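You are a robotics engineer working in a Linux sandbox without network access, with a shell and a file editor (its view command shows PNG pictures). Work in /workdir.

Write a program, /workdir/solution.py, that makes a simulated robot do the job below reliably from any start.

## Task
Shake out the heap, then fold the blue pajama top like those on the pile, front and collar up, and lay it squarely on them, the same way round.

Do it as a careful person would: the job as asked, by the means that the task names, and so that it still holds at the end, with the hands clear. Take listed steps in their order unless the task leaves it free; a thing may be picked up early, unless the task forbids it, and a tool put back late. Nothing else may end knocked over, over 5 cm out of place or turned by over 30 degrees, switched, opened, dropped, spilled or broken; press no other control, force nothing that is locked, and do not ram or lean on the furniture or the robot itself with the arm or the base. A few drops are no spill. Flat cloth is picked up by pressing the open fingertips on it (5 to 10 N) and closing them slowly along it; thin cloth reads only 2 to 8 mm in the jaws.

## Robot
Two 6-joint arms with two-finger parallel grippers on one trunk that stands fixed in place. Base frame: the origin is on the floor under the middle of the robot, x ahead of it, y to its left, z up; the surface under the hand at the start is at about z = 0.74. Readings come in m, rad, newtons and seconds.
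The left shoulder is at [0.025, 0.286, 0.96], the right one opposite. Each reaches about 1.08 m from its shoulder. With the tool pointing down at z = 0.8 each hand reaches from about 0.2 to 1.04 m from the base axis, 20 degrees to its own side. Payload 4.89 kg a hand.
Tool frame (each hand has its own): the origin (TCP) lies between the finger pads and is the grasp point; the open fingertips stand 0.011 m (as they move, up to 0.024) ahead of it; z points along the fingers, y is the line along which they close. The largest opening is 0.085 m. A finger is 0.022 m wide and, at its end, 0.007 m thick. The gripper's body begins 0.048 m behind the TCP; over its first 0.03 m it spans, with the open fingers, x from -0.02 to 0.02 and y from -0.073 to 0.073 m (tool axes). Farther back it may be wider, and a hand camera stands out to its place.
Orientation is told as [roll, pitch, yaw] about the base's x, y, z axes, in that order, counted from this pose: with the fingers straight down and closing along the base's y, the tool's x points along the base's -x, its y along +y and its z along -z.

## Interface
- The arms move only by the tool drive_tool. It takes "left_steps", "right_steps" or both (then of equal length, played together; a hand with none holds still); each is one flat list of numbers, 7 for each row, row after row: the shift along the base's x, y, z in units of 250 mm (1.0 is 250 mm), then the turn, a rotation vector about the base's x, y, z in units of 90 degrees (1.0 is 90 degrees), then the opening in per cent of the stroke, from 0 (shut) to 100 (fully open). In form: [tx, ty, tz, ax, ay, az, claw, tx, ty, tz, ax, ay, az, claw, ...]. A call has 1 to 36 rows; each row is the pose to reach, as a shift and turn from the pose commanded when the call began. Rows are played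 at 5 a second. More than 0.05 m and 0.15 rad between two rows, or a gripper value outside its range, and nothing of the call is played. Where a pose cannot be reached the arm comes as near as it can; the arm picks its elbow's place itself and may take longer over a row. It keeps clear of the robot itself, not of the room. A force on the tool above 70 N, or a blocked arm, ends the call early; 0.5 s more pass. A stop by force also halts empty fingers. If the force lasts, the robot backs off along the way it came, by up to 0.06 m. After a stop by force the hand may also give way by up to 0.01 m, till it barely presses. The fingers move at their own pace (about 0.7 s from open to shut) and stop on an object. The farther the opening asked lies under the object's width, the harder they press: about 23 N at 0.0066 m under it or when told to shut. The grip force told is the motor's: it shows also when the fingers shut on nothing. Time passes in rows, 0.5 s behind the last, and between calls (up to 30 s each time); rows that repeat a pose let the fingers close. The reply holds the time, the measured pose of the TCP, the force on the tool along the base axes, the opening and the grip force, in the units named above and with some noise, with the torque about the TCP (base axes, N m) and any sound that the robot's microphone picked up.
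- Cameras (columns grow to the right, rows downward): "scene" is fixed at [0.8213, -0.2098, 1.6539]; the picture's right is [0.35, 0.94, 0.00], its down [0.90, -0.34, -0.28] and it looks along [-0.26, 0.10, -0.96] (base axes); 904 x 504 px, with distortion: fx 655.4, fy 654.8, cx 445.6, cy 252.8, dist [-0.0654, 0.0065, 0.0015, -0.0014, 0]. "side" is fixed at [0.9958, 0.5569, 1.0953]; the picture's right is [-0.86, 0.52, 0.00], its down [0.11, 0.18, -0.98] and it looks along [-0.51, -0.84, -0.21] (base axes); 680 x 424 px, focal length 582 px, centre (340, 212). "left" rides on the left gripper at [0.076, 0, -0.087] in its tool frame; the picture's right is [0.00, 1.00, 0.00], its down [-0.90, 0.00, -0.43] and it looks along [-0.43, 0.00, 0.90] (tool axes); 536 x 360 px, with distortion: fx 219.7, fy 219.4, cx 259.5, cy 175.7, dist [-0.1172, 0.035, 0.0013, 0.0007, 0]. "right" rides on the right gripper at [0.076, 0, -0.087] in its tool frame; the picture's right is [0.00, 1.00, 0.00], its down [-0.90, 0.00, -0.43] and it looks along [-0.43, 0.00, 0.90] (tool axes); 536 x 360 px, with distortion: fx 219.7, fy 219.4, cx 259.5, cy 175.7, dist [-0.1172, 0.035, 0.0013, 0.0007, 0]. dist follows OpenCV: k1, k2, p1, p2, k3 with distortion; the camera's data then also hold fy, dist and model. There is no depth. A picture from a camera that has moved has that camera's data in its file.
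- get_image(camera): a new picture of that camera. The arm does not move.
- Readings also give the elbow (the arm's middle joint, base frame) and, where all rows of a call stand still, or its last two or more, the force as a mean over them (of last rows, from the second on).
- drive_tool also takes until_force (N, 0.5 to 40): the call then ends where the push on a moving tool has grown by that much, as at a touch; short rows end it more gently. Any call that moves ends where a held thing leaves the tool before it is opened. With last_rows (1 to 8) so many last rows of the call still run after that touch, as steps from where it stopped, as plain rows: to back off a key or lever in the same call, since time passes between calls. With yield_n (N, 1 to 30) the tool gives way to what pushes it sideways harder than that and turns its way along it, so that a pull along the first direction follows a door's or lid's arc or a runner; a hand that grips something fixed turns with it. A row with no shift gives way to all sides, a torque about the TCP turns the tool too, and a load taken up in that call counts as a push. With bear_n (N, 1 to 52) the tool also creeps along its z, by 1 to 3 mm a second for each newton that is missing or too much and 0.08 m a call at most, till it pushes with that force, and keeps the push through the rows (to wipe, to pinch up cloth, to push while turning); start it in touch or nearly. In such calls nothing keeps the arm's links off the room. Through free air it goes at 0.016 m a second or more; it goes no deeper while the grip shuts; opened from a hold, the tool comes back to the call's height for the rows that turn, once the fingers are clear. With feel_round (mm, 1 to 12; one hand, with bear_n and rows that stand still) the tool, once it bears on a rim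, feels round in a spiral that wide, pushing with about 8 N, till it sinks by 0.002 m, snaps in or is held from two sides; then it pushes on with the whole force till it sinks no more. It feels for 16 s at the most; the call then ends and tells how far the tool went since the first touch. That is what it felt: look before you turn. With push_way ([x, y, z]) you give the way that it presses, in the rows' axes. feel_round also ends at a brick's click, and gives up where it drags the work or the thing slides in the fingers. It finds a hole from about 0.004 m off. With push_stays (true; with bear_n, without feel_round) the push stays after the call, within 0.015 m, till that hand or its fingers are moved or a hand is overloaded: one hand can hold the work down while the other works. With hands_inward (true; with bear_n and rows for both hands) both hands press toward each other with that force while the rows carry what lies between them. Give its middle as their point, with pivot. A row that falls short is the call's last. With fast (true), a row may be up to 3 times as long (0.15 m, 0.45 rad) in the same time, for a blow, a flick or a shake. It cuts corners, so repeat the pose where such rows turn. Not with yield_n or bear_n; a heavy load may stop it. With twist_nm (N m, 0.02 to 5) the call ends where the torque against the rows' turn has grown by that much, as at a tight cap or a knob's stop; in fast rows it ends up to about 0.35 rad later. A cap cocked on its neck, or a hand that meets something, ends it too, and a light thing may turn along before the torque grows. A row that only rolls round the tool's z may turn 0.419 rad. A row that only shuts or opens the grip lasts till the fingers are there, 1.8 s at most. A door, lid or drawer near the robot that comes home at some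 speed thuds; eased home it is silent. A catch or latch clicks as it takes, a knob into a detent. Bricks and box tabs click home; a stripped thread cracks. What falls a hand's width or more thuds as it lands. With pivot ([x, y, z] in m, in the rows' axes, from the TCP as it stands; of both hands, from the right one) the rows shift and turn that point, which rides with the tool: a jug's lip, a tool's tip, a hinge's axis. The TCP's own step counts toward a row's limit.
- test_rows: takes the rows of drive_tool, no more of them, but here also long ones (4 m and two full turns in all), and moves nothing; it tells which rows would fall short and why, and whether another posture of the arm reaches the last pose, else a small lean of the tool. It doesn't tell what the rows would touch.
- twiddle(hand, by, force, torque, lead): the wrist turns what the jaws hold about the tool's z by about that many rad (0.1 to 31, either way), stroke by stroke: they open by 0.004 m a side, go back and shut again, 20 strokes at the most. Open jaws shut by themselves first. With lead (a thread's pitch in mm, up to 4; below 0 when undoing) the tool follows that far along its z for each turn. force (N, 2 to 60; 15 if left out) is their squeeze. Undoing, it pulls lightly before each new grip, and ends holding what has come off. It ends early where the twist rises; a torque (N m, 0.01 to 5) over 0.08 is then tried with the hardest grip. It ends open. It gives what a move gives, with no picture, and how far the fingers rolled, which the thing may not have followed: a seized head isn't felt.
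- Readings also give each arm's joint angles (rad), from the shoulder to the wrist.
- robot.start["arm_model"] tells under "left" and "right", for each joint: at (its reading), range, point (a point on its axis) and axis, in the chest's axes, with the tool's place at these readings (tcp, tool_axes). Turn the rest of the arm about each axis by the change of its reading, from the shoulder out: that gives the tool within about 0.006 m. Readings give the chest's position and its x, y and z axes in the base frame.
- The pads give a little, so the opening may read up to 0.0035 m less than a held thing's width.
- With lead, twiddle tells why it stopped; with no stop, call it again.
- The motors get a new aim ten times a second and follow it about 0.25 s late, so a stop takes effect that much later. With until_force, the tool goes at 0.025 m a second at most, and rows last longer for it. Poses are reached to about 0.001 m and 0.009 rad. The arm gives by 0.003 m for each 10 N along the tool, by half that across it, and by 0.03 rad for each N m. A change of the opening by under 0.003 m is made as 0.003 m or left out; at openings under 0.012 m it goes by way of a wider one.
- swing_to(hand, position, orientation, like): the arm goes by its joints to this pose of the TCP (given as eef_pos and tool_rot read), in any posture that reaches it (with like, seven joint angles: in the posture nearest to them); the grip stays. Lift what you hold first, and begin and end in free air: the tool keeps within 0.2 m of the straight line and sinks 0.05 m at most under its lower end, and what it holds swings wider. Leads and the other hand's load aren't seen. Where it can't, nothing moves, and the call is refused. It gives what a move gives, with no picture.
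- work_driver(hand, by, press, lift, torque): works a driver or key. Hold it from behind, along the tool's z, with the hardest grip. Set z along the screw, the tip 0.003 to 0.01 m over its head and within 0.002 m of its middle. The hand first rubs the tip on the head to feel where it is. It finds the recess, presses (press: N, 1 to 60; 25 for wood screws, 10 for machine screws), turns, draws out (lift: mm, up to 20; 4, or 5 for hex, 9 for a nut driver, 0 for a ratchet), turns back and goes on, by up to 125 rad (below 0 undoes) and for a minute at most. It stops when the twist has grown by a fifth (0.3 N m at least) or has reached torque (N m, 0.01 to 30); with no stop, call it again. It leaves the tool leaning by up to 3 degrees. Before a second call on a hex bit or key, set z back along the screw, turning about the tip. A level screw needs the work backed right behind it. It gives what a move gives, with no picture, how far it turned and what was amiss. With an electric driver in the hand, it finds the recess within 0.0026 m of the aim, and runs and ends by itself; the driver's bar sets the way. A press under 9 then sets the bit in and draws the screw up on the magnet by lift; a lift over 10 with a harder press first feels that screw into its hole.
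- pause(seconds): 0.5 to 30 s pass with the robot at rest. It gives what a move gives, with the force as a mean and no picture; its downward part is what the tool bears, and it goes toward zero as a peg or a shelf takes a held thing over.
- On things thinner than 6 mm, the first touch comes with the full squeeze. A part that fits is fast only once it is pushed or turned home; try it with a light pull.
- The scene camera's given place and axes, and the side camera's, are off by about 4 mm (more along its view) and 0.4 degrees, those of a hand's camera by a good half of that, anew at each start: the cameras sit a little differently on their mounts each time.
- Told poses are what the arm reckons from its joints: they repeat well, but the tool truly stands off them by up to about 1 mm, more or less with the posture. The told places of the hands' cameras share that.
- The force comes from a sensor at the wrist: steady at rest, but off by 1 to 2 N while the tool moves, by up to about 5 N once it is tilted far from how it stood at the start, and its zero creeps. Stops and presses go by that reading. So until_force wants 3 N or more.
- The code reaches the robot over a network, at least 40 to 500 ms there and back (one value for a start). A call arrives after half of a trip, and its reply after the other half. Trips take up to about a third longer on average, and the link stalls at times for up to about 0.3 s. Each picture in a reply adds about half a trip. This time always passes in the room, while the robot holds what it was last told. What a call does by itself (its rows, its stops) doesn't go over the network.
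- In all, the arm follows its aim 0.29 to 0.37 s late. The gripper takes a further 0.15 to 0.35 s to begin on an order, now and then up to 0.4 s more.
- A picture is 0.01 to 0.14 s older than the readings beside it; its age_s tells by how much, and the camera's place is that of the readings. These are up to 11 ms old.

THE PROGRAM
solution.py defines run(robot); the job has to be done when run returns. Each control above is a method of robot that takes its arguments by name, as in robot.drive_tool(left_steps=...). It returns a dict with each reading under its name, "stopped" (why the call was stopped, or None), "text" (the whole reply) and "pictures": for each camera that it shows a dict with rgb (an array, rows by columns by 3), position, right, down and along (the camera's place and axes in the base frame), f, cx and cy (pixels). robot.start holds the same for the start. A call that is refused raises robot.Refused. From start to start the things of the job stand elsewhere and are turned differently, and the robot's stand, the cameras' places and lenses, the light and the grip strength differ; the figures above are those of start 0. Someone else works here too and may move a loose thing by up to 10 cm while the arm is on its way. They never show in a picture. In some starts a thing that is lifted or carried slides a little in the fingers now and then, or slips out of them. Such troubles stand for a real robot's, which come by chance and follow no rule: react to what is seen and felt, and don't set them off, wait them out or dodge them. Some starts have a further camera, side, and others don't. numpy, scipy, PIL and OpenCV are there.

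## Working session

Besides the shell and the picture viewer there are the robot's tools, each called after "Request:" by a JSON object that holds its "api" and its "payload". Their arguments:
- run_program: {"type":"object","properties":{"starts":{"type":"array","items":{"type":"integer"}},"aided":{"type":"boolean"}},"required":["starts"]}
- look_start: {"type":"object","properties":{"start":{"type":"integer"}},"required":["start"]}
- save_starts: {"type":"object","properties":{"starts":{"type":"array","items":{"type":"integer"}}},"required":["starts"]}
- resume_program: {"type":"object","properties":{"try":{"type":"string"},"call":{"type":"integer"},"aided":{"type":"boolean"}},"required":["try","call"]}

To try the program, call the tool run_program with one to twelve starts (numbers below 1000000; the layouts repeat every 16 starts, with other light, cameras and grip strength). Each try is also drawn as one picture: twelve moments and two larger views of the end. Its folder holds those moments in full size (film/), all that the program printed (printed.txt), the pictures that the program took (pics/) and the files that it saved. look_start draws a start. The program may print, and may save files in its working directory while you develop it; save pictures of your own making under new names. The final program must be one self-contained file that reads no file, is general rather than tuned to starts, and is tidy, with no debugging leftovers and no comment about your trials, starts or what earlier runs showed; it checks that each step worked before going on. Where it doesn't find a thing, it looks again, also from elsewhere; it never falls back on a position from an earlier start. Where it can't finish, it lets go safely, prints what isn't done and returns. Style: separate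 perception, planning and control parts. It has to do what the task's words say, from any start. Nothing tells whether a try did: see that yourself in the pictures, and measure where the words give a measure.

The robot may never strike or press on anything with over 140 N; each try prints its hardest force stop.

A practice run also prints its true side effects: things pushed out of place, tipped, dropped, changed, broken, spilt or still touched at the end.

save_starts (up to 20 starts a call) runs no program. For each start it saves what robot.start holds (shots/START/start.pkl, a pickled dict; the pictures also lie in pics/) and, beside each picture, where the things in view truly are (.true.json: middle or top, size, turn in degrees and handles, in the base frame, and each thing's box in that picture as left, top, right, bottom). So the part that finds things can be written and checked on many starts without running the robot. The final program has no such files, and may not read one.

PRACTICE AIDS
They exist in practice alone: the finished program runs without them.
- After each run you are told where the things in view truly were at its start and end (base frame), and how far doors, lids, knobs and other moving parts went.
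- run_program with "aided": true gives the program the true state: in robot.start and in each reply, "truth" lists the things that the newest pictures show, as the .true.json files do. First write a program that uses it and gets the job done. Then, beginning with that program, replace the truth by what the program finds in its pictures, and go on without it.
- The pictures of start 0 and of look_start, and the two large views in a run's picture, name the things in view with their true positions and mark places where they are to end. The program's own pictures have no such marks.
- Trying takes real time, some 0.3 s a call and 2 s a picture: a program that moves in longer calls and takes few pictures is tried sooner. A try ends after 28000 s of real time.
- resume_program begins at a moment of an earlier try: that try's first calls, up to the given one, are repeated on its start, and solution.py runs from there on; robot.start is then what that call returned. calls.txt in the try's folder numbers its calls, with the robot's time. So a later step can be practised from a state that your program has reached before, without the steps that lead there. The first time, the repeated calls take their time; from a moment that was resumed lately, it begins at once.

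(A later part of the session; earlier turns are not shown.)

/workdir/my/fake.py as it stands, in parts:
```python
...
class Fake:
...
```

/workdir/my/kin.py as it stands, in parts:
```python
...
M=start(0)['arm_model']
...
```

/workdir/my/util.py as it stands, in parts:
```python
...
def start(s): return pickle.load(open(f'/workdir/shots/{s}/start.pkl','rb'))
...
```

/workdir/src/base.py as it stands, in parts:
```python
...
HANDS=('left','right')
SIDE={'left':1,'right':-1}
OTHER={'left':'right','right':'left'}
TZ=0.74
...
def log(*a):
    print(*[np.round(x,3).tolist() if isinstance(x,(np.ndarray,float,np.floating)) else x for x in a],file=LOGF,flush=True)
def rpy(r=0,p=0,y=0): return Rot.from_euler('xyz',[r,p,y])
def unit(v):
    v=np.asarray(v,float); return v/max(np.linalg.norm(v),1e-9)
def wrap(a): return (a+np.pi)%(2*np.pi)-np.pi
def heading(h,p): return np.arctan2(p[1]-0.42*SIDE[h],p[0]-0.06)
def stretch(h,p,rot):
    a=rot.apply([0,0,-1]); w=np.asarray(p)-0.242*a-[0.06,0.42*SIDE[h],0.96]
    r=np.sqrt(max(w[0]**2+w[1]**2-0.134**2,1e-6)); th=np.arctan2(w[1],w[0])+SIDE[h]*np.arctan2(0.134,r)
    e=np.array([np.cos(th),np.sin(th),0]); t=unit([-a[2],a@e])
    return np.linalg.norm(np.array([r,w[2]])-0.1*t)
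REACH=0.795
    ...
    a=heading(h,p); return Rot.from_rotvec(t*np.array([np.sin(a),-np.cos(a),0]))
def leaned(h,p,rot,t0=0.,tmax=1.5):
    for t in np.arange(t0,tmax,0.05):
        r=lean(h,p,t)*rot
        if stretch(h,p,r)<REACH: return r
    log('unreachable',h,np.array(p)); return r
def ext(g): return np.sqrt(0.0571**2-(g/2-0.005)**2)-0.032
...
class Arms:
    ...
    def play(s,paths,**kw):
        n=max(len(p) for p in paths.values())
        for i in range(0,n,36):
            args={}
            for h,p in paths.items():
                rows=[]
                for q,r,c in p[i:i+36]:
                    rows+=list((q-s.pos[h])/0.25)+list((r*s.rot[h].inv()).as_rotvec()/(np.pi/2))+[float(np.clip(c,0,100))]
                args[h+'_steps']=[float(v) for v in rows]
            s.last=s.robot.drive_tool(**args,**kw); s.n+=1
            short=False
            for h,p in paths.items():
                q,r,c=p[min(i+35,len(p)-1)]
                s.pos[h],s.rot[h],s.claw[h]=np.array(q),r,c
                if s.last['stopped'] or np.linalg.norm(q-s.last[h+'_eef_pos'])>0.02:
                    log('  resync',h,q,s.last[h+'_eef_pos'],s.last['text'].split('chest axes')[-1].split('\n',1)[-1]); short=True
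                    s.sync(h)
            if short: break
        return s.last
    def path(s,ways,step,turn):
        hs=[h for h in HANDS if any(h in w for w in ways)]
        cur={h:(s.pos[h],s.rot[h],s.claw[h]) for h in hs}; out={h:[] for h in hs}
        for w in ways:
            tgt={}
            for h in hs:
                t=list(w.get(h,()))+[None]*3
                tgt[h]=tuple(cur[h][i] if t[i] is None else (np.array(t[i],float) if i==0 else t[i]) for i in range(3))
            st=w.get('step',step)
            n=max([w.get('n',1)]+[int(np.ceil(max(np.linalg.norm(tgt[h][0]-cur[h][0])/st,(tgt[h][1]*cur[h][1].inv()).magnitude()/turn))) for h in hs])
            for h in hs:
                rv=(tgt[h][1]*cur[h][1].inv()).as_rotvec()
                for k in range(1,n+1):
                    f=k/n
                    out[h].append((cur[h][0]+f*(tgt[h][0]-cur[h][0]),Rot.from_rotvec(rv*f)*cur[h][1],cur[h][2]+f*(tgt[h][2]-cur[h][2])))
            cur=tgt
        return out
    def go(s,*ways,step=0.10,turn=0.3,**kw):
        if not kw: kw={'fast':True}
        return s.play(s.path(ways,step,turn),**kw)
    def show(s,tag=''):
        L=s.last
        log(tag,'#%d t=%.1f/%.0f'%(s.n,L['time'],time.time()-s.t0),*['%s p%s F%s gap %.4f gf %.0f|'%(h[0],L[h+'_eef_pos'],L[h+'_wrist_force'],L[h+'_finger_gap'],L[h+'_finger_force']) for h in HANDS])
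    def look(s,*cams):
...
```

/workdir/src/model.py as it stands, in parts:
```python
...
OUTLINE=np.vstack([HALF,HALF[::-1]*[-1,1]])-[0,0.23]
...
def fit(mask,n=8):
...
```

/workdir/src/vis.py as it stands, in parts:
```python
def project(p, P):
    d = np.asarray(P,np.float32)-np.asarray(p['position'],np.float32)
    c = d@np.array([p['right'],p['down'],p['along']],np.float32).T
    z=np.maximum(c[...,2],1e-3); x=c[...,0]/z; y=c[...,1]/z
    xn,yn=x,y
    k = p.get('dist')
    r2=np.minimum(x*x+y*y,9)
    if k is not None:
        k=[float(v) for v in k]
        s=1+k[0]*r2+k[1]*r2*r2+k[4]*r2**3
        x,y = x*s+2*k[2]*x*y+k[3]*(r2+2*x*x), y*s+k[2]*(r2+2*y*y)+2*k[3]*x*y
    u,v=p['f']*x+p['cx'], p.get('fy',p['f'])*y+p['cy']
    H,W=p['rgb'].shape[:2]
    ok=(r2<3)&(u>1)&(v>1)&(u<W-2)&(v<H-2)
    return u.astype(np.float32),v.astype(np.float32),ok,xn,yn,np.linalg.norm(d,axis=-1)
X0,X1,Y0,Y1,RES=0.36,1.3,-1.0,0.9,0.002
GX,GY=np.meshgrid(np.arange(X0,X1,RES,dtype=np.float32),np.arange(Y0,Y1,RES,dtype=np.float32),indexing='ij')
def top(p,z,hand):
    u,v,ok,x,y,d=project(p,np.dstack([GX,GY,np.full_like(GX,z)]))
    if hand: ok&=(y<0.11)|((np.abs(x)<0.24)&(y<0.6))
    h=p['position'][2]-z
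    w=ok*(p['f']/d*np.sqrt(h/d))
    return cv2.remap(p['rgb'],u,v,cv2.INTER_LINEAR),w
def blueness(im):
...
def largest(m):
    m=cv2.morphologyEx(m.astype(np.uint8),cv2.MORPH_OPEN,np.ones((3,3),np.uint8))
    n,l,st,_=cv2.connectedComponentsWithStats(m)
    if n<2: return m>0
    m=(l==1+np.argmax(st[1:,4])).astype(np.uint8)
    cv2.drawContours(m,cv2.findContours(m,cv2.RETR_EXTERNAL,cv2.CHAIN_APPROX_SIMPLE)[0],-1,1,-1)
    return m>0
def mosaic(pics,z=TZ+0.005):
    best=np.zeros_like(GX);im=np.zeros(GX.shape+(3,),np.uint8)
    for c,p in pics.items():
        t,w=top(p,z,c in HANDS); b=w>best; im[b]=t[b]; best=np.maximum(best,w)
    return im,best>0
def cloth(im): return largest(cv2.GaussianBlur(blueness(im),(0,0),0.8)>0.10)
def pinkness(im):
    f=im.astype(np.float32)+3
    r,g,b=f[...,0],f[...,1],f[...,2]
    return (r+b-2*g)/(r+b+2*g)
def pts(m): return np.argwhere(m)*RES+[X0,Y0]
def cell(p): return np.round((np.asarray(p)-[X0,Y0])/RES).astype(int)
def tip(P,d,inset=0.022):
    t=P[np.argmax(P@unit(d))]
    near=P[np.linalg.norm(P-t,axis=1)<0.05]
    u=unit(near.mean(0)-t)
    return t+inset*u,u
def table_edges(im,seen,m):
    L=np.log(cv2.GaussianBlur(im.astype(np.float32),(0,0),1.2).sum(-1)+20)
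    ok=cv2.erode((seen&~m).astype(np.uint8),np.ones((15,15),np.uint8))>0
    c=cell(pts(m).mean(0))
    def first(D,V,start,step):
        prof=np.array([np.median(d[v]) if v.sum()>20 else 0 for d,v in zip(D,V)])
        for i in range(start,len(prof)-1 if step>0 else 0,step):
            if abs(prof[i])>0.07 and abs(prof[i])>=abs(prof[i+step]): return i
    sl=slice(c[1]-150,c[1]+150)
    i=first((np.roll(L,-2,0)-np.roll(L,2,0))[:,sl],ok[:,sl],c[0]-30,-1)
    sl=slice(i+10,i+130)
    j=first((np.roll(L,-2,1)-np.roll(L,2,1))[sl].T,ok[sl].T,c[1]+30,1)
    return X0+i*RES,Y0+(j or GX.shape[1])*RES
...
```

View /workdir/my/m0.png

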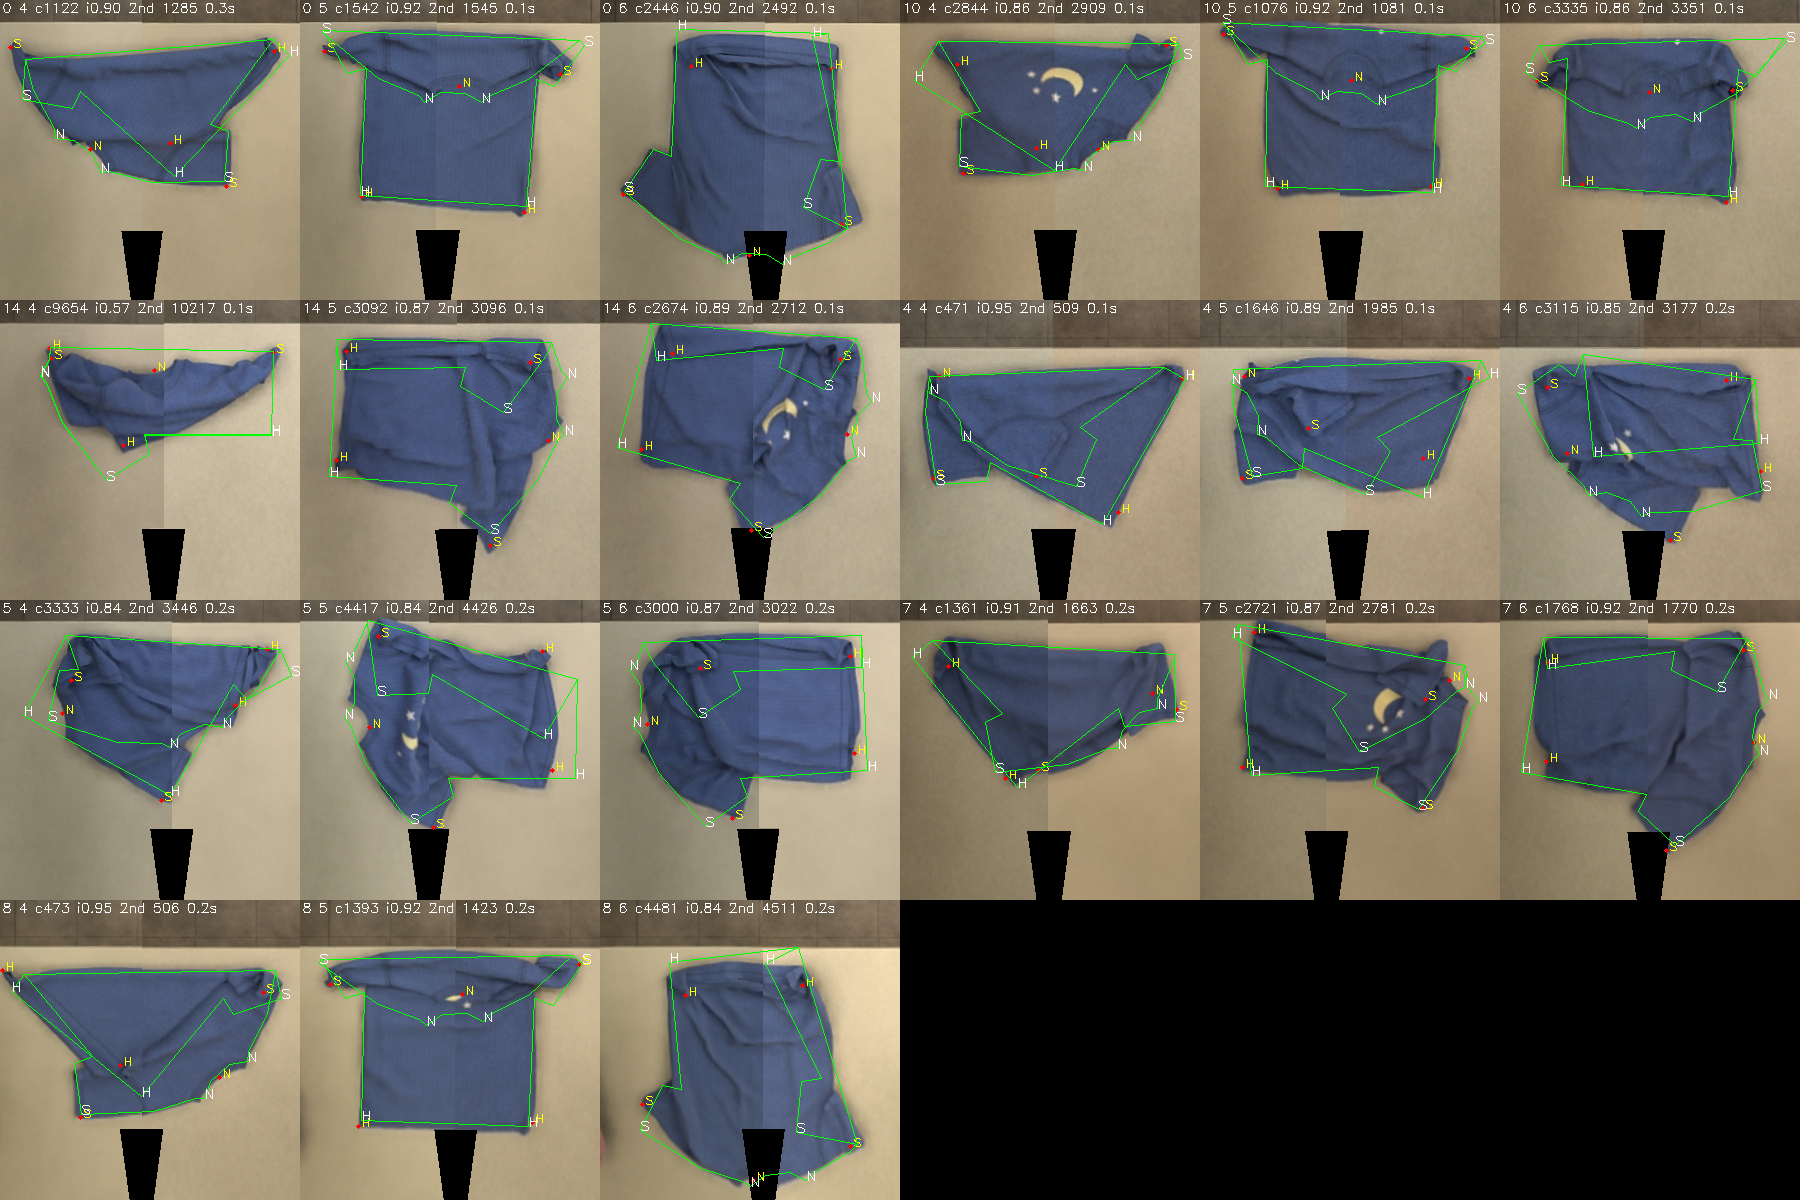

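```bash
cd /workdir; python3 - <<'E'
import re
s=open('src/base.py').read()
s=s.replace("TZ=0.74\n","TZ=0.74\ncv2.setNumThreads(1)\n")
s=s.replace("""def stretch(h,p,rot):
    a=rot.apply([0,0,-1]); w=""","""def stretch(h,p,a):
    w=""")
s=s.replace("if stretch(h,p,r)<REACH: return r","if stretch(h,p,r.apply([0,0,-1]))<lim: return r").replace("def leaned(h,p,rot,t0=0.,tmax=1.5):","def leaned(h,p,rot,t0=0.,tmax=1.5,lim=REACH):")
s=s.replace("out[h].append((cur[h][0]+f*(tgt[h][0]-cur[h][0]),Rot.from_rotvec(rv*f)*cur[h][1],cur[h][2]+f*(tgt[h][2]-cur[h][2])))",
"q=cur[h][0]+f*(tgt[h][0]-cur[h][0]);r=Rot.from_rotvec(rv*f)*cur[h][1]\n                    if k<n: r=leaned(h,q,r,tmax=0.16,lim=0.808)\n                    out[h].append((q,r,cur[h][2]+f*(tgt[h][2]-cur[h][2])))")
s=s.replace("def go(s,*ways,step=0.10,turn=0.3,**kw):","def go(s,*ways,step=0.11,turn=0.29,**kw):")
s=s.replace("s.last['text'].split('chest axes')[-1].split('\\n',1)[-1]","s.last['stopped']")
s=s.replace("'#%d t=%.1f/%.0f'%(s.n,L['time'],time.time()-s.t0)","'#%d t=%.1f/%.0f/%.0f'%(s.n,L['time'],time.time()-s.t0,time.process_time())")
s=s.replace("            if short: break\n","            s.short=short\n            if short: break\n")
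open('src/base.py','w').write(s)
s=open('src/vis.py').read()
s=s.replace("    if hand: ok&=(y<0.11)|((np.abs(x)<0.24)&(y<0.6))\n","""    if hand:
        x,y=np.abs(u-p['cx'])/p['f'],(v-p['cy'])/p['f']
        ok&=~(((y>0.12)&(x>0.32)&(x<0.48+0.75*(y-0.12)))|((y>0.35)&(x>0.32))|(y>0.58))
""")
s=s.replace("c = d@np.array([p['right'],p['down'],p['along']],np.float32).T","c = cv2.transform(d,np.array([p['right'],p['down'],p['along']],np.float32))")
s=s.replace("np.linalg.norm(d,axis=-1)\n","z*np.sqrt(1+r2)\n")
s=s.replace("""        t,w=top(p,z,c in HANDS); b=w>best; im[b]=t[b]; best=np.maximum(best,w)
""","""        t,w=top(p,z,c in HANDS); b=w>best
        s=t[::4,::4][((w>0)&(GX>0.6)&(GX<1.1)&(GY>-0.6)&(GY<0.35))[::4,::4]].astype(float)
        s=s[s[:,1]>=np.percentile(s[:,1],60)]
        im[b]=np.clip(t[b]*(np.array([200,188,158])/np.median(s,0)),0,255); best=np.maximum(best,w)
""")
s=s[:s.index("def table_edges")]+'''def table_edges(pics,m):
    c=cell(pts(m).mean(0));D=[[],[]]
    for p in pics.values():
        t,w=top(p,TZ,True)
        L=np.log(cv2.GaussianBlur(t.astype(np.float32),(0,0),1.2).sum(-1)+20)
        L[cv2.erode(((w>0)&~m).astype(np.uint8),np.ones((11,11),np.uint8))==0]=np.nan
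        for a in (0,1): D[a].append(np.roll(L,-2,a)-np.roll(L,2,a))
    def first(D,start,step):
        prof=np.array([abs(np.nanmedian(d)) if np.isfinite(d).sum()>20 else 0 for d in D])
        for i in range(start,len(prof)-1 if step>0 else 0,step):
            if prof[i]>0.07 and prof[i]>=prof[i+step]: return i
    i=first(np.hstack([d[:,c[1]-150:c[1]+150] for d in D[0]]),c[0]-30,-1)
    j=first(np.vstack([d[i+10:i+130] for d in D[1]]).T,c[1]+30,1)
    return X0+i*RES,Y0+(j or GX.shape[1])*RES
def dump(name,im,marks=(),polys=()):
    im=im.copy()
    for p in polys: cv2.polylines(im,[cell(p)[:,::-1].astype(np.int32)],True,(0,255,0),1)
    for p,t in marks:
        c=cell(p[:2]);cv2.circle(im,(int(c[1]),int(c[0])),2,(255,0,0),-1);cv2.putText(im,t,(int(c[1])+3,int(c[0])),0,0.4,(255,255,0),1)
    cv2.imwrite(name+'.png',im[:,:,::-1])
def corners(m,r=0.024):
    C=max(cv2.findContours(m.astype(np.uint8),cv2.RETR_EXTERNAL,cv2.CHAIN_APPROX_NONE)[0],key=len)[:,0,::-1]
    k=int(r/RES);o=np.argwhere(np.hypot(*np.mgrid[-k:k+1,-k:k+1])<=k)-k
    V=np.pad(m,k)[C[:,None,0]+o[:,0]+k,C[:,None,1]+o[:,1]+k]
    U=V@o.astype(float);U/=np.maximum(np.linalg.norm(U,axis=1,keepdims=True),1e-9)
    return C*RES+[X0,Y0],V.mean(1),U
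def snap(cn,q,r=0.075):
    C,f,U=cn;d=np.linalg.norm(C-q,axis=1);i=np.argmin(f+2.0*d+10*(d>r))
    return (C[i],U[i]) if d[i]<=r and f[i]<0.44 else None
def print_area(im,m):
    inner=cv2.erode(m.astype(np.uint8),np.ones((7,7),np.uint8))>0
    return (inner&(im[...,0]>150)).sum()*RES**2
def line_fit(P):
    "u = a + b*v robust"
    w=np.ones(len(P))
    for _ in range(6):
        c=np.polyfit(P[:,0],P[:,1],1,w=w);w=1/np.sqrt(1+((np.polyval(c,P[:,0])-P[:,1])/0.004)**2)
    return c
def body_frame(m):
    "frame of a top lying hem near: origin mid hem, b toward the collar"
    P=pts(m);b=np.array([1.,0]);O=np.array([P[:,0].min(),P[:,1].mean()])
    for _ in range(3):
        a=np.array([-b[1],b[0]]);v,u=(P-O)@b,(P-O)@a
        v0=np.median([v[np.abs(u-s)<0.004].min() for s in np.arange(-0.09,0.091,0.01) if (np.abs(u-s)<0.004).any()]);v-=v0
        rows=[(s,u[k].min(),u[k].max()) for s in np.r_[np.arange(0.03,0.2,0.01)] for k in [np.abs(v-s)<0.003] if k.any()]
        rows=np.array(rows);mid=np.c_[rows[:,0],rows[:,1:].mean(1)]
        k=v>v.max()-0.035;neck=(u[k].min()+u[k].max())/2
        u0=np.median(mid[:,1]);slope=(neck-u0)/(v.max()-0.115)
        O=O+v0*b+(u0-slope*0.115)*a;b=unit(b+slope*a)
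    a=np.array([-b[1],b[0]]);v,u=(P-O)@b,(P-O)@a
    return dict(O=O,a=a,b=b,u=u,v=v,length=v.max(),width=np.median(rows[:,2]-rows[:,1]),rows=rows)
def find_pile(im,seen,xn):
    m=largest((cv2.GaussianBlur(pinkness(im),(0,0),1)>0.05)&(GX>xn)&seen)
    P=pts(m);c,(w,l),a=cv2.minAreaRect(P.astype(np.float32));a=np.radians(a)
    if w<l: w,l,a=l,w,a+np.pi/2
    b=np.array([np.cos(a),np.sin(a)]);b*=np.sign(b[0])
    return dict(c=np.array(c),b=b,length=w,width=l,P=P)
'''
open('src/vis.py','w').write(s)
E
cat > src/act.py <<'E'
def ang(v): return np.arctan2(v[1],v[0])
def perp(v): return np.array([-v[1],v[0]])
def pinch_pose(h,p,c,tilt=0.,slack=1.5,yaw0=None):
    """closing along c as far as reach allows; tilt: preferred lean along perp(c)"""
    hd=heading(h,p)+0.2*SIDE[h]; opts=[]; yaw0=hd if yaw0 is None else yaw0
    for k in (0,1):
        for da in np.arange(-slack,slack+0.01,0.15):
            yaw=hd+wrap(ang(c)+np.pi/2+k*np.pi+da-hd)
            if abs(yaw-hd)<2.3:
                for t in np.arange(-0.65,0.66,0.05):
                    opts.append((1.5*abs(da)+abs(t-tilt*(1-2*k))+0.1*abs(yaw-yaw0),yaw,t))
    for cost,yaw,t in sorted(opts):
        a=np.array([np.sin(t)*np.cos(yaw),np.sin(t)*np.sin(yaw),-np.cos(t)])
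        q=np.array([p[0],p[1],TZ])-0.023*a
        if stretch(h,q,a)<REACH and stretch(h,q+[0,0,0.07],a)<REACH: return cost,yaw,t
def tcp_at(p,r,z,g):
    "TCP that puts the fingertips' middle over p and the hand's lowest point at height z"
    e=ext(g);M=r.as_matrix()@np.diag([-1.,1,-1])
    K=[[x,y,e] for x in(-.011,.011) for y in(-g/2-.007,g/2+.007)]+[[x,y,-0.048] for x in(-.02,.02) for y in(-.073,.073)]+[[0.095,y,-0.075] for y in(-.02,.02)]
    low=(np.array(K)@M[2]).min()
    return np.array([p[0]-e*M[0,2],p[1]-e*M[1,2],z-low])
def pinch(A,tg,g=0.035,zt=TZ-0.0015,pre=()):
    "tg: hand->(xy,(cost,yaw,tilt))"
    R={h:rpy(0,-b[2],b[1]) for h,(p,b) in tg.items()}
    for h,(p,b) in tg.items(): A.yaw[h]=b[1];log('pinch at',h,p,'yaw',b[1],'tilt',b[2])
    G=g if isinstance(g,dict) else {h:g for h in tg}
    def at(dz,f=1,**k): return {**{h:(tcp_at(p,R[h],zt+dz,G[h]*f),R[h],G[h]*f/0.085*100) for h,(p,b) in tg.items()},**k}
    A.go(*pre,at(0.07),at(0.015),at(0.003),at(0),at(0,0.66),at(0,0.33),at(0,0));A.show('pinch')
    return not A.short and all(A.last[h+'_finger_gap']>0.0012 for h in tg)
def view_pose(h,y,x,z=1.17): return ([x,y,z],rpy(0,-0.15,0),100)
def release(hs,g=50): return [{h:(None,None,g) for h in hs},{}]
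E
cat > src/e4.py <<'E'
class Job:
    def __init__(J,robot):
        J.A=A=Arms(robot);A.yaw={};A.truth=None;J.cnt=0;J.var=int(abs(robot.start['left_eef_pos'][0])*1e4+0.5)
        J.nh=0
    def survey(J,tag,hs=HANDS,z=TZ+0.004,move=True):
        A=J.A
        if move:
            up={h:(np.r_[A.pos[h][:2],TZ+0.13],) for h in hs if A.pos[h][2]<TZ+0.1}
            A.go(*([up] if up else []),{h:J.VIEW[h] for h in hs})
        J.pics=A.look(*hs); J.im,J.seen=mosaic(J.pics,z); J.m=cloth(J.im); J.P=pts(J.m); J.tag=tag
        t=A.truth; log(tag,'#',A.n,'area',J.m.sum()*RES**2,t and (t['own_corners'],t['neck'],t['lies_open'],t['top_z']))
        J.cnt+=1;J.draw()
    def draw(J,polys=(),marks=()):
        t=J.A.truth
        dump('v%02d_%s'%(J.cnt,J.tag),J.im,(list(zip(t['own_corners']+[t['neck']],'HHSSN')) if t else [])+list(marks),polys)
    def setup(J):
        J.VIEW={'left':view_pose('left',0.25,0.58),'right':view_pose('right',-0.35,0.58)}
        J.survey('start')
        J.xn,J.yl=table_edges(J.pics,J.m);J.yp=find_pile(J.im,J.seen,J.xn)['P'][:,1].max()
        J.yc=float(np.clip(0,J.yp+0.27,J.yl-0.3)); log('table',J.xn,J.yl,'pile',J.yp,'yc',J.yc,'var',J.var%2,J.var%3)
        J.VIEW={h:view_pose(h,J.yc+0.13*SIDE[h],J.xn+0.09) for h in HANDS}
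    def drop(J):
        A=J.A;log('drop')
        held=[h for h in HANDS if A.claw[h]<5 and A.last[h+'_finger_gap']>0.001]
        if len(held)==1 and A.pos[held[0]][2]>TZ+0.1:
            h=held[0];o=OTHER[h];q=np.array([J.xn+0.22,J.yc+0.05*SIDE[h],A.pos[h][2]]);e=np.array([J.xn+0.22,J.yc+0.2*SIDE[h],TZ+0.08])
            A.go({o:view_pose(o,J.yc-0.4*SIDE[h],J.xn)},{h:(q,leaned(h,q,rpy(0,0,A.yaw[h])))},{h:(e,rpy(0,0,A.yaw[h]))})
        A.go(*release(HANDS,60))
    def tips(J):
        C,f,U=corners(J.m);out=[]
        for i in np.argsort(f):
            if f[i]<0.45 and all(np.linalg.norm(C[i]-t)>0.05 for t,u in out): out.append((C[i],U[i]))
        return out
    def tip_grip(J,h,t,inset=0.018):
        p=t[0]+inset*t[1];b=pinch_pose(h,p,perp(t[1]))
        return b and (p,b)
    def hang(J):
        "hang from a tip, then from the lowest; ends with both holding"
        A=J.A;c=J.P.mean(0);opts=[]
        for t in J.tips():
            for h in HANDS:
                g=J.tip_grip(h,t)
                if g: opts.append((np.linalg.norm(t[0]-c)-0.03*g[1][0]-(t[0][1]<J.yp+0.07),h,g))
        _,h,g=max(opts,key=lambda o:o[0]);o=OTHER[h]
        if not pinch(A,{h:g},pre=[{o:view_pose(o,J.yc-0.4*SIDE[h],J.xn)}]): return
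        xl=J.xn+0.19
        for k in range(3):
            o=OTHER[h]; s=SIDE[h];lane=J.yc if h=='left' else min(J.yc,0.)
            q=np.array([xl,lane-s*0.12,1.36]); R=leaned(h,q,rpy(0,0,np.clip(A.yaw[h],-0.8,0.8)),0.8)
            e=np.array([xl,lane+s*0.33,TZ+(0.12 if k==0 else 0.18)])
            A.go(*(release([o]) if k else []),{h:(A.pos[h]+[0,0,0.1],),o:view_pose(o,lane-s*0.45,J.xn+0.03,1.1)},{h:(q,R)},*[w for dz in (-0.14,0,-0.14,0) for w in ({h:(q+[0,0,dz],),'step':0.145},{})],
                 {h:(e,rpy(0,0,np.clip(A.yaw[h],-0.8,0.8))),o:view_pose(o,lane-s*0.2,J.xn+0.07,1.1),'step':0.08});A.show('trail')
            if A.short: return
            J.survey('trail',[o],move=False)
            t,u=tip(J.P,[0,-s],0);L=np.linalg.norm(e-[*t,TZ+0.02]);log('chord',L)
            g=J.tip_grip(o,(t,u))
            if not g or not pinch(A,{o:g}): return
            if L>0.42 or (k>=1 and L>0.33) or k==2:
                J.ref={o:ang(u),h:None};return L
            h=o
    def spread(J,span,depth,way,stretch_to=None,final=False):
        "both hands hold: lift, tauten, shake, lay"
        A=J.A;d=A.pos['left'][:2]-A.pos['right'][:2];a0=np.pi/2+wrap(ang(d)-np.pi/2);c0=(A.pos['left']+A.pos['right'])[:2]/2;s0=np.linalg.norm(d)
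        Y={}
        for h in HANDS:
            Y[h]=A.yaw[h]+np.pi/2-a0 if J.ref[h] is None else A.yaw[h]+wrap(-SIDE[h]*np.pi/2-J.ref[h])
            Y[h]=float(np.clip(Y[h],-1.9,1.9))
        def pose(c,z,a=np.pi/2,s=None,low=False,**k):
            for h in HANDS:
                q=np.r_[np.array(c)+SIDE[h]*(s or span)/2*np.array([np.cos(a),np.sin(a)]),z]
                r=leaned(h,q,rpy(0,0,float(np.clip(Y[h]+a-np.pi/2,-2.3,2.3))))
                k[h]=(tcp_at(q,r,z,0.04),r) if low else (q,r)
            return k
        zt=TZ+depth+0.05;cm=np.array([J.xn+0.24,J.yc]);n=max(1,int(abs(a0-np.pi/2)/0.5)+1)
        W=[{h:(A.pos[h]+[0,0,0.05],) for h in HANDS}]+[pose(c0+(cm-c0)*f,TZ+0.08+(zt-TZ-0.08)*f**0.5,a0+(np.pi/2-a0)*f,min(s0,span)) for f in np.arange(1,n+1)/n]+[pose(cm,zt)]
        if stretch_to:
            A.go(*W);A.show('up')
            if A.short: return False
            A.go(pose(cm,zt,s=stretch_to),step=0.03,turn=0.1,until_force=3);A.show('taut')
            if 'left the tool' in (A.last['stopped'] or ''): return False
            span=A.pos['left'][1]-A.pos['right'][1]-0.015;log('span',span);W=[pose(cm,zt)]
        top=pose(cm+[0.03,0],zt+0.12);base={h:(pose(cm,zt)[h][0],top[h][1]) for h in HANDS}
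        W+=[base]+[w for _ in range(1 if final else 2) for w in ({**top,'step':0.145},{},{**base,'step':0.145},{})]
        if way=='toward':
            x0=min(1.06-max(0,J.yc)*0.4,J.xn+depth+0.14);end=[J.xn+0.04,J.yc]
            W+=[pose([x0,J.yc],zt-0.02,step=0.09),pose([J.xn+0.09,J.yc],TZ+0.07,step=0.065),pose(end,TZ+(0.002 if final else 0.012),low=True,step=0.035)]
        elif way=='away':
            W+=[pose([J.xn+0.03,J.yc],zt-0.03,step=0.07),{},pose([J.xn+depth+0.06,J.yc],TZ+0.015,low=True,step=0.065)]
        else:
            xm=J.xn+0.2
            W+=[pose([xm,J.yc/2],zt,np.pi/2*f) for f in (0.67,0.33)]+[pose([xm,-0.03],zt-0.03,0),{},pose([xm,0.32],TZ+0.015,0,low=True,step=0.065)]
        A.go(*W,*release(HANDS,50));A.show('laid '+way)
        return not A.short
    def pair(J,ts):
        best=None
        for l,r in (ts,ts[::-1]):
            d=l[0]-r[0]
            if d[1]<-0.05 or np.linalg.norm(d)<0.2: continue
            g={'left':J.tip_grip('left',l),'right':J.tip_grip('right',r)}
            if all(g.values()) and (best is None or d[1]>best[0]): best=(d[1],g,{'left':ang(l[1]),'right':ang(r[1])})
        return best and best[1:]
    def by_tips(J,ts,depth,way,maxspan=0.52):
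        pr=J.pair(ts)
        if not pr: return False
        g,J.ref=pr;d=np.linalg.norm(g['left'][0]-g['right'][0]);J.marks+=[(v[0],'x') for v in g.values()];J.draw(J.polys,J.marks)
        if not(pinch(J.A,g) and J.spread(min(d-0.03,0.42),depth,way,maxspan)): J.drop()
        return True
    def by_hem(J,ts,b):
        A=J.A;a=unit(ts[0][0]-ts[1][0]);b=perp(a)*np.sign(perp(a)@b)
        if a@perp(b)<0: ts=ts[::-1];a=-a
        if a[1]<-0.3: ts=ts[::-1];a=-a;log('flip lay')
        tg={};G={};J.nh+=1
        for h,t in zip(HANDS,ts):
            v=(J.var+J.nh+(h=='left'))%3
            G[h],ins=[(0.03,0.022),(0.045,0.018),(0.045,0.032)][v];log('hem variant',h,v)
            p=t[0]-SIDE[h]*ins*a+0.012*b;pp=pinch_pose(h,p,a,slack=0.9)
            if not pp: return False
            tg[h]=(p,pp)
        J.marks+=[(v[0],'x') for v in tg.values()];J.draw(J.polys,J.marks)
        J.ref={h:None for h in HANDS};d=np.linalg.norm(tg['left'][0]-tg['right'][0])
        clean=np.linalg.norm(ts[0][0]-ts[1][0])>0.30
        if not(pinch(A,tg,G) and J.spread(d-0.025,0.46,'toward',None if clean else 0.33,final=True)): J.drop()
        else: J.hemlaid=True
        return True
    def open_up(J):
        for it in range(11):
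            hemlaid,J.hemlaid=getattr(J,'hemlaid',False),False
            area=J.m.sum()*RES**2;done=False;J.polys=();J.marks=[]
            if area>0.06:
                F=fit(J.m)[0];kp=F['kp'];J.polys=F['polys'];cn=corners(J.m);moon=print_area(J.im,J.m)
                n=np.array([np.cos(F['x'][0]),np.sin(F['x'][0])]);off=OUTLINE@n-F['x'][1]
                def key(i):
                    if len(F['polys'])>1 and abs(off[i])>0.06:
                        other=F['polys'][0 if F['flap'][i] else 1].astype(np.float32)
                        if cv2.pointPolygonTest(other,tuple(map(float,kp[i])),True)>0.015: return None
                    return snap(cn,kp[i])
                H=[key(0),key(15)];S=[key(3),key(12)]
                b=unit(kp[1]+kp[14]-kp[0]-kp[15])
                log('fit iou',F['iou'],'cost',F['cost'],'off',off[[0,15,3,12]],'H',[bool(t) for t in H],'S',[bool(t) for t in S],'moon',moon*1e4)
                J.draw(J.polys)
                if hemlaid and area>0.115:
                    B=body_frame(J.m);log('body',B['O'],B['b'],'len',B['length'],'width',B['width'])
                    W=lambda u,v: B['O']+u*B['a']+v*B['b']
                    if B['length']>0.38 and B['width']>0.28:
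                        S=[snap(cn,W(s*0.263,B['length']-0.135),0.1) for s in (1,-1)];H=[snap(cn,W(s*0.167,0)) for s in (1,-1)]
                        if moon>0.0005: done=all(S) and J.by_tips(S,0.35,'aside')
                        elif J.nh<2 and all(H): done=J.by_hem(H,B['b'])
                        elif B['length']>0.435 or J.nh>=3: return B
                        else: done=all(S) and J.by_tips(S,0.35,'away')
                if not done and F['iou']>0.8:
                    trailing=all(H) and off[0]*off[15]>0 and min(abs(off[0]),abs(off[15]))>0.08
                    done=(trailing and J.by_hem(H,b)) or (all(S) and J.by_tips(S,0.35,'away')) or (all(H) and J.by_hem(H,b))
                if not done:
                    T=J.tips();c=[(np.linalg.norm(s[0]-t[0])+0.5*abs(s[0][0]-t[0][0]),i,j) for i,s in enumerate(T) for j,t in enumerate(T[:i])]
                    for _,i,j in sorted(c)[::-1][:5]:
                        if J.by_tips([T[i],T[j]],0.42,'toward'): done=True;break
            if not done:
                L=J.hang()
                if not(L and J.spread(L-0.03,0.40,'toward',0.53)): J.drop()
            J.survey('open')
    def fold_side(J,B,s,w=0.10):
        A=J.A;own='left' if s>0 else 'right';o=OTHER[own];O,a,b=B['O'],B['a'],B['b']
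        u,v=s*((J.P-O)@a),(J.P-O)@b
        k=(v>0.2);k&=u>u[k].max()-0.03;us,vs=u[k].max()-0.018,v[k].mean()
        k=(v>0.015)&(v<0.045);uh=u[k].max()-0.011;k=np.abs(u-uh)<0.006;vh=v[k].min()+0.024
        W=lambda u,v: O+s*u*a+v*b
        src={own:(us,vs),o:(uh,vh)};tg={}
        for h,(uu,vv) in src.items():
            pp=pinch_pose(h,W(uu,vv),b,tilt=-s*(0.3 if h==own else 0.3),slack=0.6,yaw0=-SIDE[h]*np.pi/2)
            tg[h]=(W(uu,vv),pp)
        J.draw(marks=[(t[0],'x') for t in tg.values()])
        if not pinch(A,tg,0.032): J.drop();return False
        R0=dict(A.rot);ways=[]
        for th in np.linspace(0,np.pi,9)[1:]:
            wy={}
            for h,(uu,vv) in src.items():
                r=uu-w;p=W(w+r*np.cos(th)-0.004*th/np.pi,vv);z=TZ+0.008*th/np.pi+max(0.6*r,0.04)*np.sin(th)
                rot=Rot.from_rotvec(np.r_[b,0]*s*th/np.pi*(0.3 if h==own else 1.1))*R0[h]
                rot=leaned(h,np.r_[p,z+0.03],rot)
                wy[h]=(tcp_at(p,rot,z,0.02),rot)
            ways.append(wy)
        A.go(*ways,{},*release(HANDS,35),{h:(ways[-1][h][0]+np.r_[-s*a*0.02,0.06],) for h in HANDS});A.show('side')
        return not A.short
    def fold_half(J,B):
        A=J.A;O,a,b=B['O'],B['a'],B['b'];u,v=(J.P-O)@a,(J.P-O)@b
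        k=(v>v.min()+0.02)&(v<v.min()+0.06);tg={};vf=v.max()-0.238
        for h in HANDS:
            s=SIDE[h];uu=(s*u[k]).max()-0.028;vv=v[np.abs(s*u-uu)<0.015].min()+0.012
            tg[h]=(O+s*uu*a+vv*b,(0,ang(b)-s*0.6,0.55))
        J.draw(marks=[(t[0],'x') for t in tg.values()])
        if not pinch(A,tg,0.036): J.drop();return False
        R0=dict(A.rot);edge=J.var%2
        pull=(O+vf*b)[0]-J.xn-(0.06 if edge else 0.13);ways=[{h:(A.pos[h]+[0,0,0.03],) for h in HANDS},{**{h:(A.pos[h]+np.r_[-b*pull,0.03],) for h in HANDS},'step':0.04}]
        for th in np.linspace(0,np.pi,11)[1:]:
            wy={}
            for h in HANDS:
                p0=tg[h][0];r=vf-(p0-O)@b;p=p0+b*(r-r*np.cos(th)-pull);z=TZ+0.03-0.015*th/np.pi+0.72*r*np.sin(th)
                rot=Rot.from_rotvec(np.r_[a,0]*th/np.pi*0.9)*R0[h];rot=leaned(h,np.r_[p,z+0.03],rot)
                wy[h]=(tcp_at(p,rot,z,0.02),rot)
            ways.append(wy)
        A.go(*ways,{},*release(HANDS,40),{h:(ways[-1][h][0]+np.r_[b*0.02,0.07],) for h in HANDS});A.show('half')
        return not A.short
    def packet(J):
        c,(w,l),a=cv2.minAreaRect(J.P.astype(np.float32));a=np.radians(a)
        if abs(np.cos(a))<0.707: w,l,a=l,w,a+np.pi/2
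        b=np.array([np.cos(a),np.sin(a)]);b*=np.sign(b[0]);log('packet',np.array(c),ang(b),'len',w,'width',l,'fill',len(J.P)*RES**2/w/l)
        return np.array(c),b,w,l
    def look_pile(J,c,z,tag):
        q=np.array([c[0]-0.08,c[1],1.06]);J.A.go({'right':(q,leaned('right',q,rpy()),100)})
        J.survey(tag,['right'],z,move=False)
    def carry(J):
        A=J.A;h='right';c,b,L,Wd=J.packet();edge=J.var%2
        pile=find_pile(J.im,J.seen,J.xn);J.look_pile(pile['c'],0.779,'pile');pile=find_pile(J.im,J.seen,J.xn);log('pile',pile['c'],ang(pile['b']),pile['length'],pile['width'])
        e=c-b*L/2;away={'left':view_pose('left',J.yc+0.35,J.xn+0.05)}
        if edge:
            p=e+b*0.06;r=rpy(0,0,ang(b));d=b*(e[0]-(J.xn-0.042))
            A.go({**away,h:(tcp_at(p,r,TZ+0.06,0.085),r,100)},{h:(tcp_at(p,r,TZ+0.018,0.085),)},{h:(tcp_at(p,r,TZ+0.005,0.085),),'n':3},{});A.show('press')
            A.go({h:(A.pos[h]-np.r_[d,0],),'step':0.025},{},{h:(A.pos[h]-np.r_[d,-0.08],)});A.show('slid')
            J.survey('edge',[h],TZ+0.008);c,b,L,Wd=J.packet();e=c-b*L/2
            r=rpy(0,0,ang(b))*rpy(0,-1.35,0)*rpy(0,0,np.pi/2);p=np.r_[J.xn-0.028,(e+b*(J.xn-0.028-e[0]))[1],TZ+0.004];ax=r.apply([0,0,-1])
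            A.go({h:(p-ax*0.08+[0,0,0.08],r,80)},{h:(p-ax*0.07,)},{h:(p,),'step':0.025},{},{h:(None,None,0)});A.show('clamp');A.yaw[h]=ang(b)+np.pi/2;bite=p[0]-e[0]
        else:
            p=e+b*0.018;r=rpy(0,0,ang(b))*rpy(0,0.1,0)*rpy(0,0,np.pi/2)
            def at(dz,g): return {h:(tcp_at(p,r,TZ+dz,g),r,g/0.085*100)}
            A.go({**away,**at(0.08,0.055)},at(0.02,0.055),at(0.004,0.055),at(0,0.055),at(0,0.04),at(0,0.025),at(0,0.012),at(0,0));A.show('clamp');bite=0.012
        pb=pile['b'];far=pile['c']+pb*L/2;near=pile['c']-pb*(L/2-bite)
        def T(t,roll): return rpy(0,0,ang(pb))*rpy(0,-t,0)*rpy(0,0,roll)
        q1=np.r_[c-b*0.05,TZ+0.30];q2=np.r_[far+pb*0.03,0.781+L+0.03];q3=np.r_[near,0.781+0.028];mid=(q1+q2)/2
        A.go({h:(A.pos[h]+[0,0,0.03],)},{h:(q1,T(0.1,np.pi/2)),'step':0.05});A.show('lifted');A.look('left','side')
        if A.short: return
        A.go({h:(mid,leaned(h,mid,T(0.1,0))),'step':0.06},{h:(q2,leaned(h,q2,T(0.2,-np.pi/2))),'step':0.06},{'n':3});A.look('side')
        A.go({h:(q3+np.r_[pb*0.03,0.03],T(0.9,-np.pi/2)),'step':0.035},{h:(q3,T(1.1,-np.pi/2)),'step':0.02});A.show('placed');A.look('side')
        A.go({h:(None,None,40)},{},{h:(q3-np.r_[pb*0.07,-0.01],),'step':0.03},{h:(q3-np.r_[pb*0.08,-0.12],)})
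        J.look_pile(pile['c'],0.795,'end');J.packet();A.look('scene','side')
def run(robot):
    J=Job(robot);J.setup();B=J.open_up()
    if B is None: print('not open');return
    for s in (1,-1):
        J.fold_side(B,s);J.survey('side')
    J.fold_half(B);J.survey('half',z=TZ+0.012)
    J.carry()
E
cat src/base.py src/vis.py src/model.py src/act.py src/e4.py > solution.py
cat > /tmp/t.py <<'E'
import sys,os
sys.path.insert(0,'/workdir/my');sys.path.insert(0,'/workdir');os.makedirs('/tmp/fk',exist_ok=True);os.chdir('/tmp/fk');os.system('rm -f *')
import fake,solution as S,util,glob,numpy as np,cv2,time
def world(f,polys):
    p=dict(position=np.array([0.8,0,3.]),right=np.array([0,1.,0]),down=np.array([1.,0,0]),along=np.array([0,0,-1.]),f=1130.,cx=600,cy=300)
    im=np.full((600,1200,3),(200,188,158),np.uint8);im[:160]=(100,90,80)
    def fill(P,c): cv2.fillPoly(im,[util.project(p,np.c_[P,np.full(len(P),.745)]).astype(np.int32)],c)
    fill(np.array([[.65,-.6],[.89,-.6],[.89,-.4],[.65,-.4]]),(190,120,125))
    for P in polys: fill(P,(60,75,125))
    p['rgb']=im;f.world=p
for n in [1,4,6]:
    f=fake.Fake(n);J=S.Job(f);J.var=n;J.setup();print('==',n,J.xn,J.yl,J.yc)
    L=J.hang();print('hang',f.t);J.spread(0.4,0.4,'toward',0.53);print('spread',f.t)
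    flat=S.OUTLINE[:,::-1]+[J.xn+0.26,J.yc];world(f,[flat]);J.survey('x');B=S.body_frame(J.m);print(B['O'],B['b'],B['length'],B['width']);cn=S.corners(J.m);J.polys=();J.marks=[]
    Sl=[S.snap(cn,flat[i]) for i in(3,12)];H=[S.snap(cn,flat[i]) for i in(0,15)]
    for w in['aside','away']: print(w,J.by_tips(Sl,0.35,w),f.t);J.survey('x')
    print('hem',J.by_hem(H,np.array([1,0.])),f.t);J.survey('x')
    for s in(1,-1): print('side',J.fold_side(B,s),f.t);J.survey('x')
    world(f,[np.array([[0,-.1],[.46,-.1],[.46,.1],[0,.1]])+B['O']]);J.survey('x');print('half',J.fold_half(B),f.t)
    world(f,[np.array([[.05,-.1],[.29,-.1],[.29,.1],[.05,.1]])+B['O']]);J.survey('x');J.carry();print('carry',f.t)
    rot=S.OUTLINE+[J.xn+0.2,0.22];world(f,[rot]);J.survey('x');cn=S.corners(J.m);print('hem rot',J.by_hem([S.snap(cn,rot[i]) for i in(0,15)],np.array([0,1.])),f.t)
    J.hemlaid=False;world(f,[flat]);J.survey('x');J.open_up();print('loop',f.t,time.process_time())
E
python3 /tmp/t.py 2>&1 | cut -c1-150 | head -90; grep -c unreach /tmp/fk/log.txt
```

```text
== 1 0.522 0.514 0.0
hang 22.6
spread 32.1
[ 0.55  -0.001] [1.0000000e+00 1.5905774e-16] 0.46399999999999997 0.33799999999999986
IK short right [0.47  0.189 0.903] [ 0.   0.  -2.3] [0.79 0.66 1.31 1.97 1.57 3.05] 0.012
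IK short right [0.47  0.232 0.861] [ 0.   0.  -2.3] [0.84 0.78 1.2  1.99 1.57 3.05] 0.024
IK short right [0.47  0.276 0.82 ] [ 0.   0.  -2.3] [0.87 0.92 1.07 1.98 1.57 3.05] 0.035
IK short right [0.47  0.32  0.778] [ 0.   0.  -2.3] [0.91 1.06 0.89 1.95 1.57 3.05] 0.046
IK short right [0.47  0.32  0.778] [ 0.   0.  -2.3] [0.91 1.06 0.89 1.95 1.57 3.05] 0.046
IK short right [0.47  0.32  0.778] [ 0.   0.  -2.3] [0.91 1.06 0.89 1.95 1.57 3.05] 0.046
aside True 47.199999999999996
IK short right [0.47 0.32 0.87] [ 0.   0.  -2.3] [0.91 0.98 0.81 1.79 1.57 3.05] 0.046
away True 61.89999999999999
hem True 74.2
side True 82.49999999999999
side True 91.39999999999996
half True 102.99999999999996
IK short right [ 0.462 -0.501  0.819] [ 1.1   0.   -1.57] [-1.13  1.32  2.85  4.76  0.63  0.8 ] 0.036
IK short right [ 0.457 -0.501  0.874] [ 1.1   0.   -1.57] [-1.16  1.01  2.86  4.64  0.61  0.76] 0.048
IK short right [ 0.452 -0.501  0.929] [ 1.1   0.   -1.57] [-1.19  0.21  2.86  3.85  0.59  0.72] 0.082
carry 133.19999999999996
hem rot True 146.09999999999997
loop 160.70000000000002 4.697151876
== 4 0.57 0.776 0.08400000000000007
hang 13.3
spread 22.4
[0.598 0.083] [1. 0.] 0.4640000000000001 0.33799999999999997
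IK short right [0.518 0.232 0.861] [ 0.  -0.  -2.3] [0.79 0.85 1.08 1.93 1.57 3.05] 0.011
IK short right [0.518 0.276 0.82 ] [ 0.  -0.  -2.3] [0.83 0.98 0.94 1.92 1.57 3.05] 0.022
IK short right [0.518 0.32  0.778] [ 0.  -0.  -2.3] [0.86 1.14 0.74 1.88 1.57 3.05] 0.032
IK short right [0.518 0.32  0.778] [ 0.  -0.  -2.3] [0.86 1.14 0.74 1.88 1.57 3.05] 0.032
IK short right [0.518 0.32  0.778] [ 0.  -0.  -2.3] [0.86 1.14 0.74 1.88 1.57 3.05] 0.032
aside True 38.300000000000004
IK short right [0.518 0.32  0.87 ] [ 0.  -0.  -2.3] [0.86 1.06 0.65 1.71 1.57 3.05] 0.032
away True 53.4
hem True 65.3
side True 73.59999999999998
side True 82.69999999999996
half True 94.09999999999995
carry 116.49999999999991
hem rot True 129.1999999999999
loop 293.8000000000002 12.928996275
== 6 0.576 0.3660000000000001 0.0
hang 23.000000000000004
spread 32.300000000000004
[ 0.604 -0.001] [1.0000000e+00 1.5905774e-16] 0.4640000000000001 0.33799999999999986
IK short right [0.524 0.232 0.861] [ 0.   0.  -2.3] [0.78 0.86 1.07 1.92 1.57 3.05] 0.009
IK short right [0.524 0.276 0.82 ] [ 0.   0.  -2.3] [0.82 0.99 0.92 1.91 1.57 3.05] 0.02
IK short right [0.524 0.32  0.778] [ 0.   0.  -2.3] [0.86 1.15 0.72 1.87 1.57 3.05] 0.031
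IK short right [0.524 0.32  0.778] [ 0.   0.  -2.3] [0.86 1.15 0.72 1.87 1.57 3.05] 0.031
IK short right [0.524 0.32  0.778] [ 0.   0.  -2.3] [0.86 1.15 0.72 1.87 1.57 3.05] 0.031
aside True 47.8
IK short right [0.524 0.32  0.87 ] [ 0.   0.  -2.3] [0.86 1.08 0.62 1.7  1.57 3.05] 0.031
away True 62.69999999999999
hem True 74.59999999999998
side True 82.89999999999996
side True 91.79999999999994
half True 103.19999999999993
carry 125.39999999999989
hem rot True 137.8999999999999
loop 152.09999999999994 16.683678197
16
```

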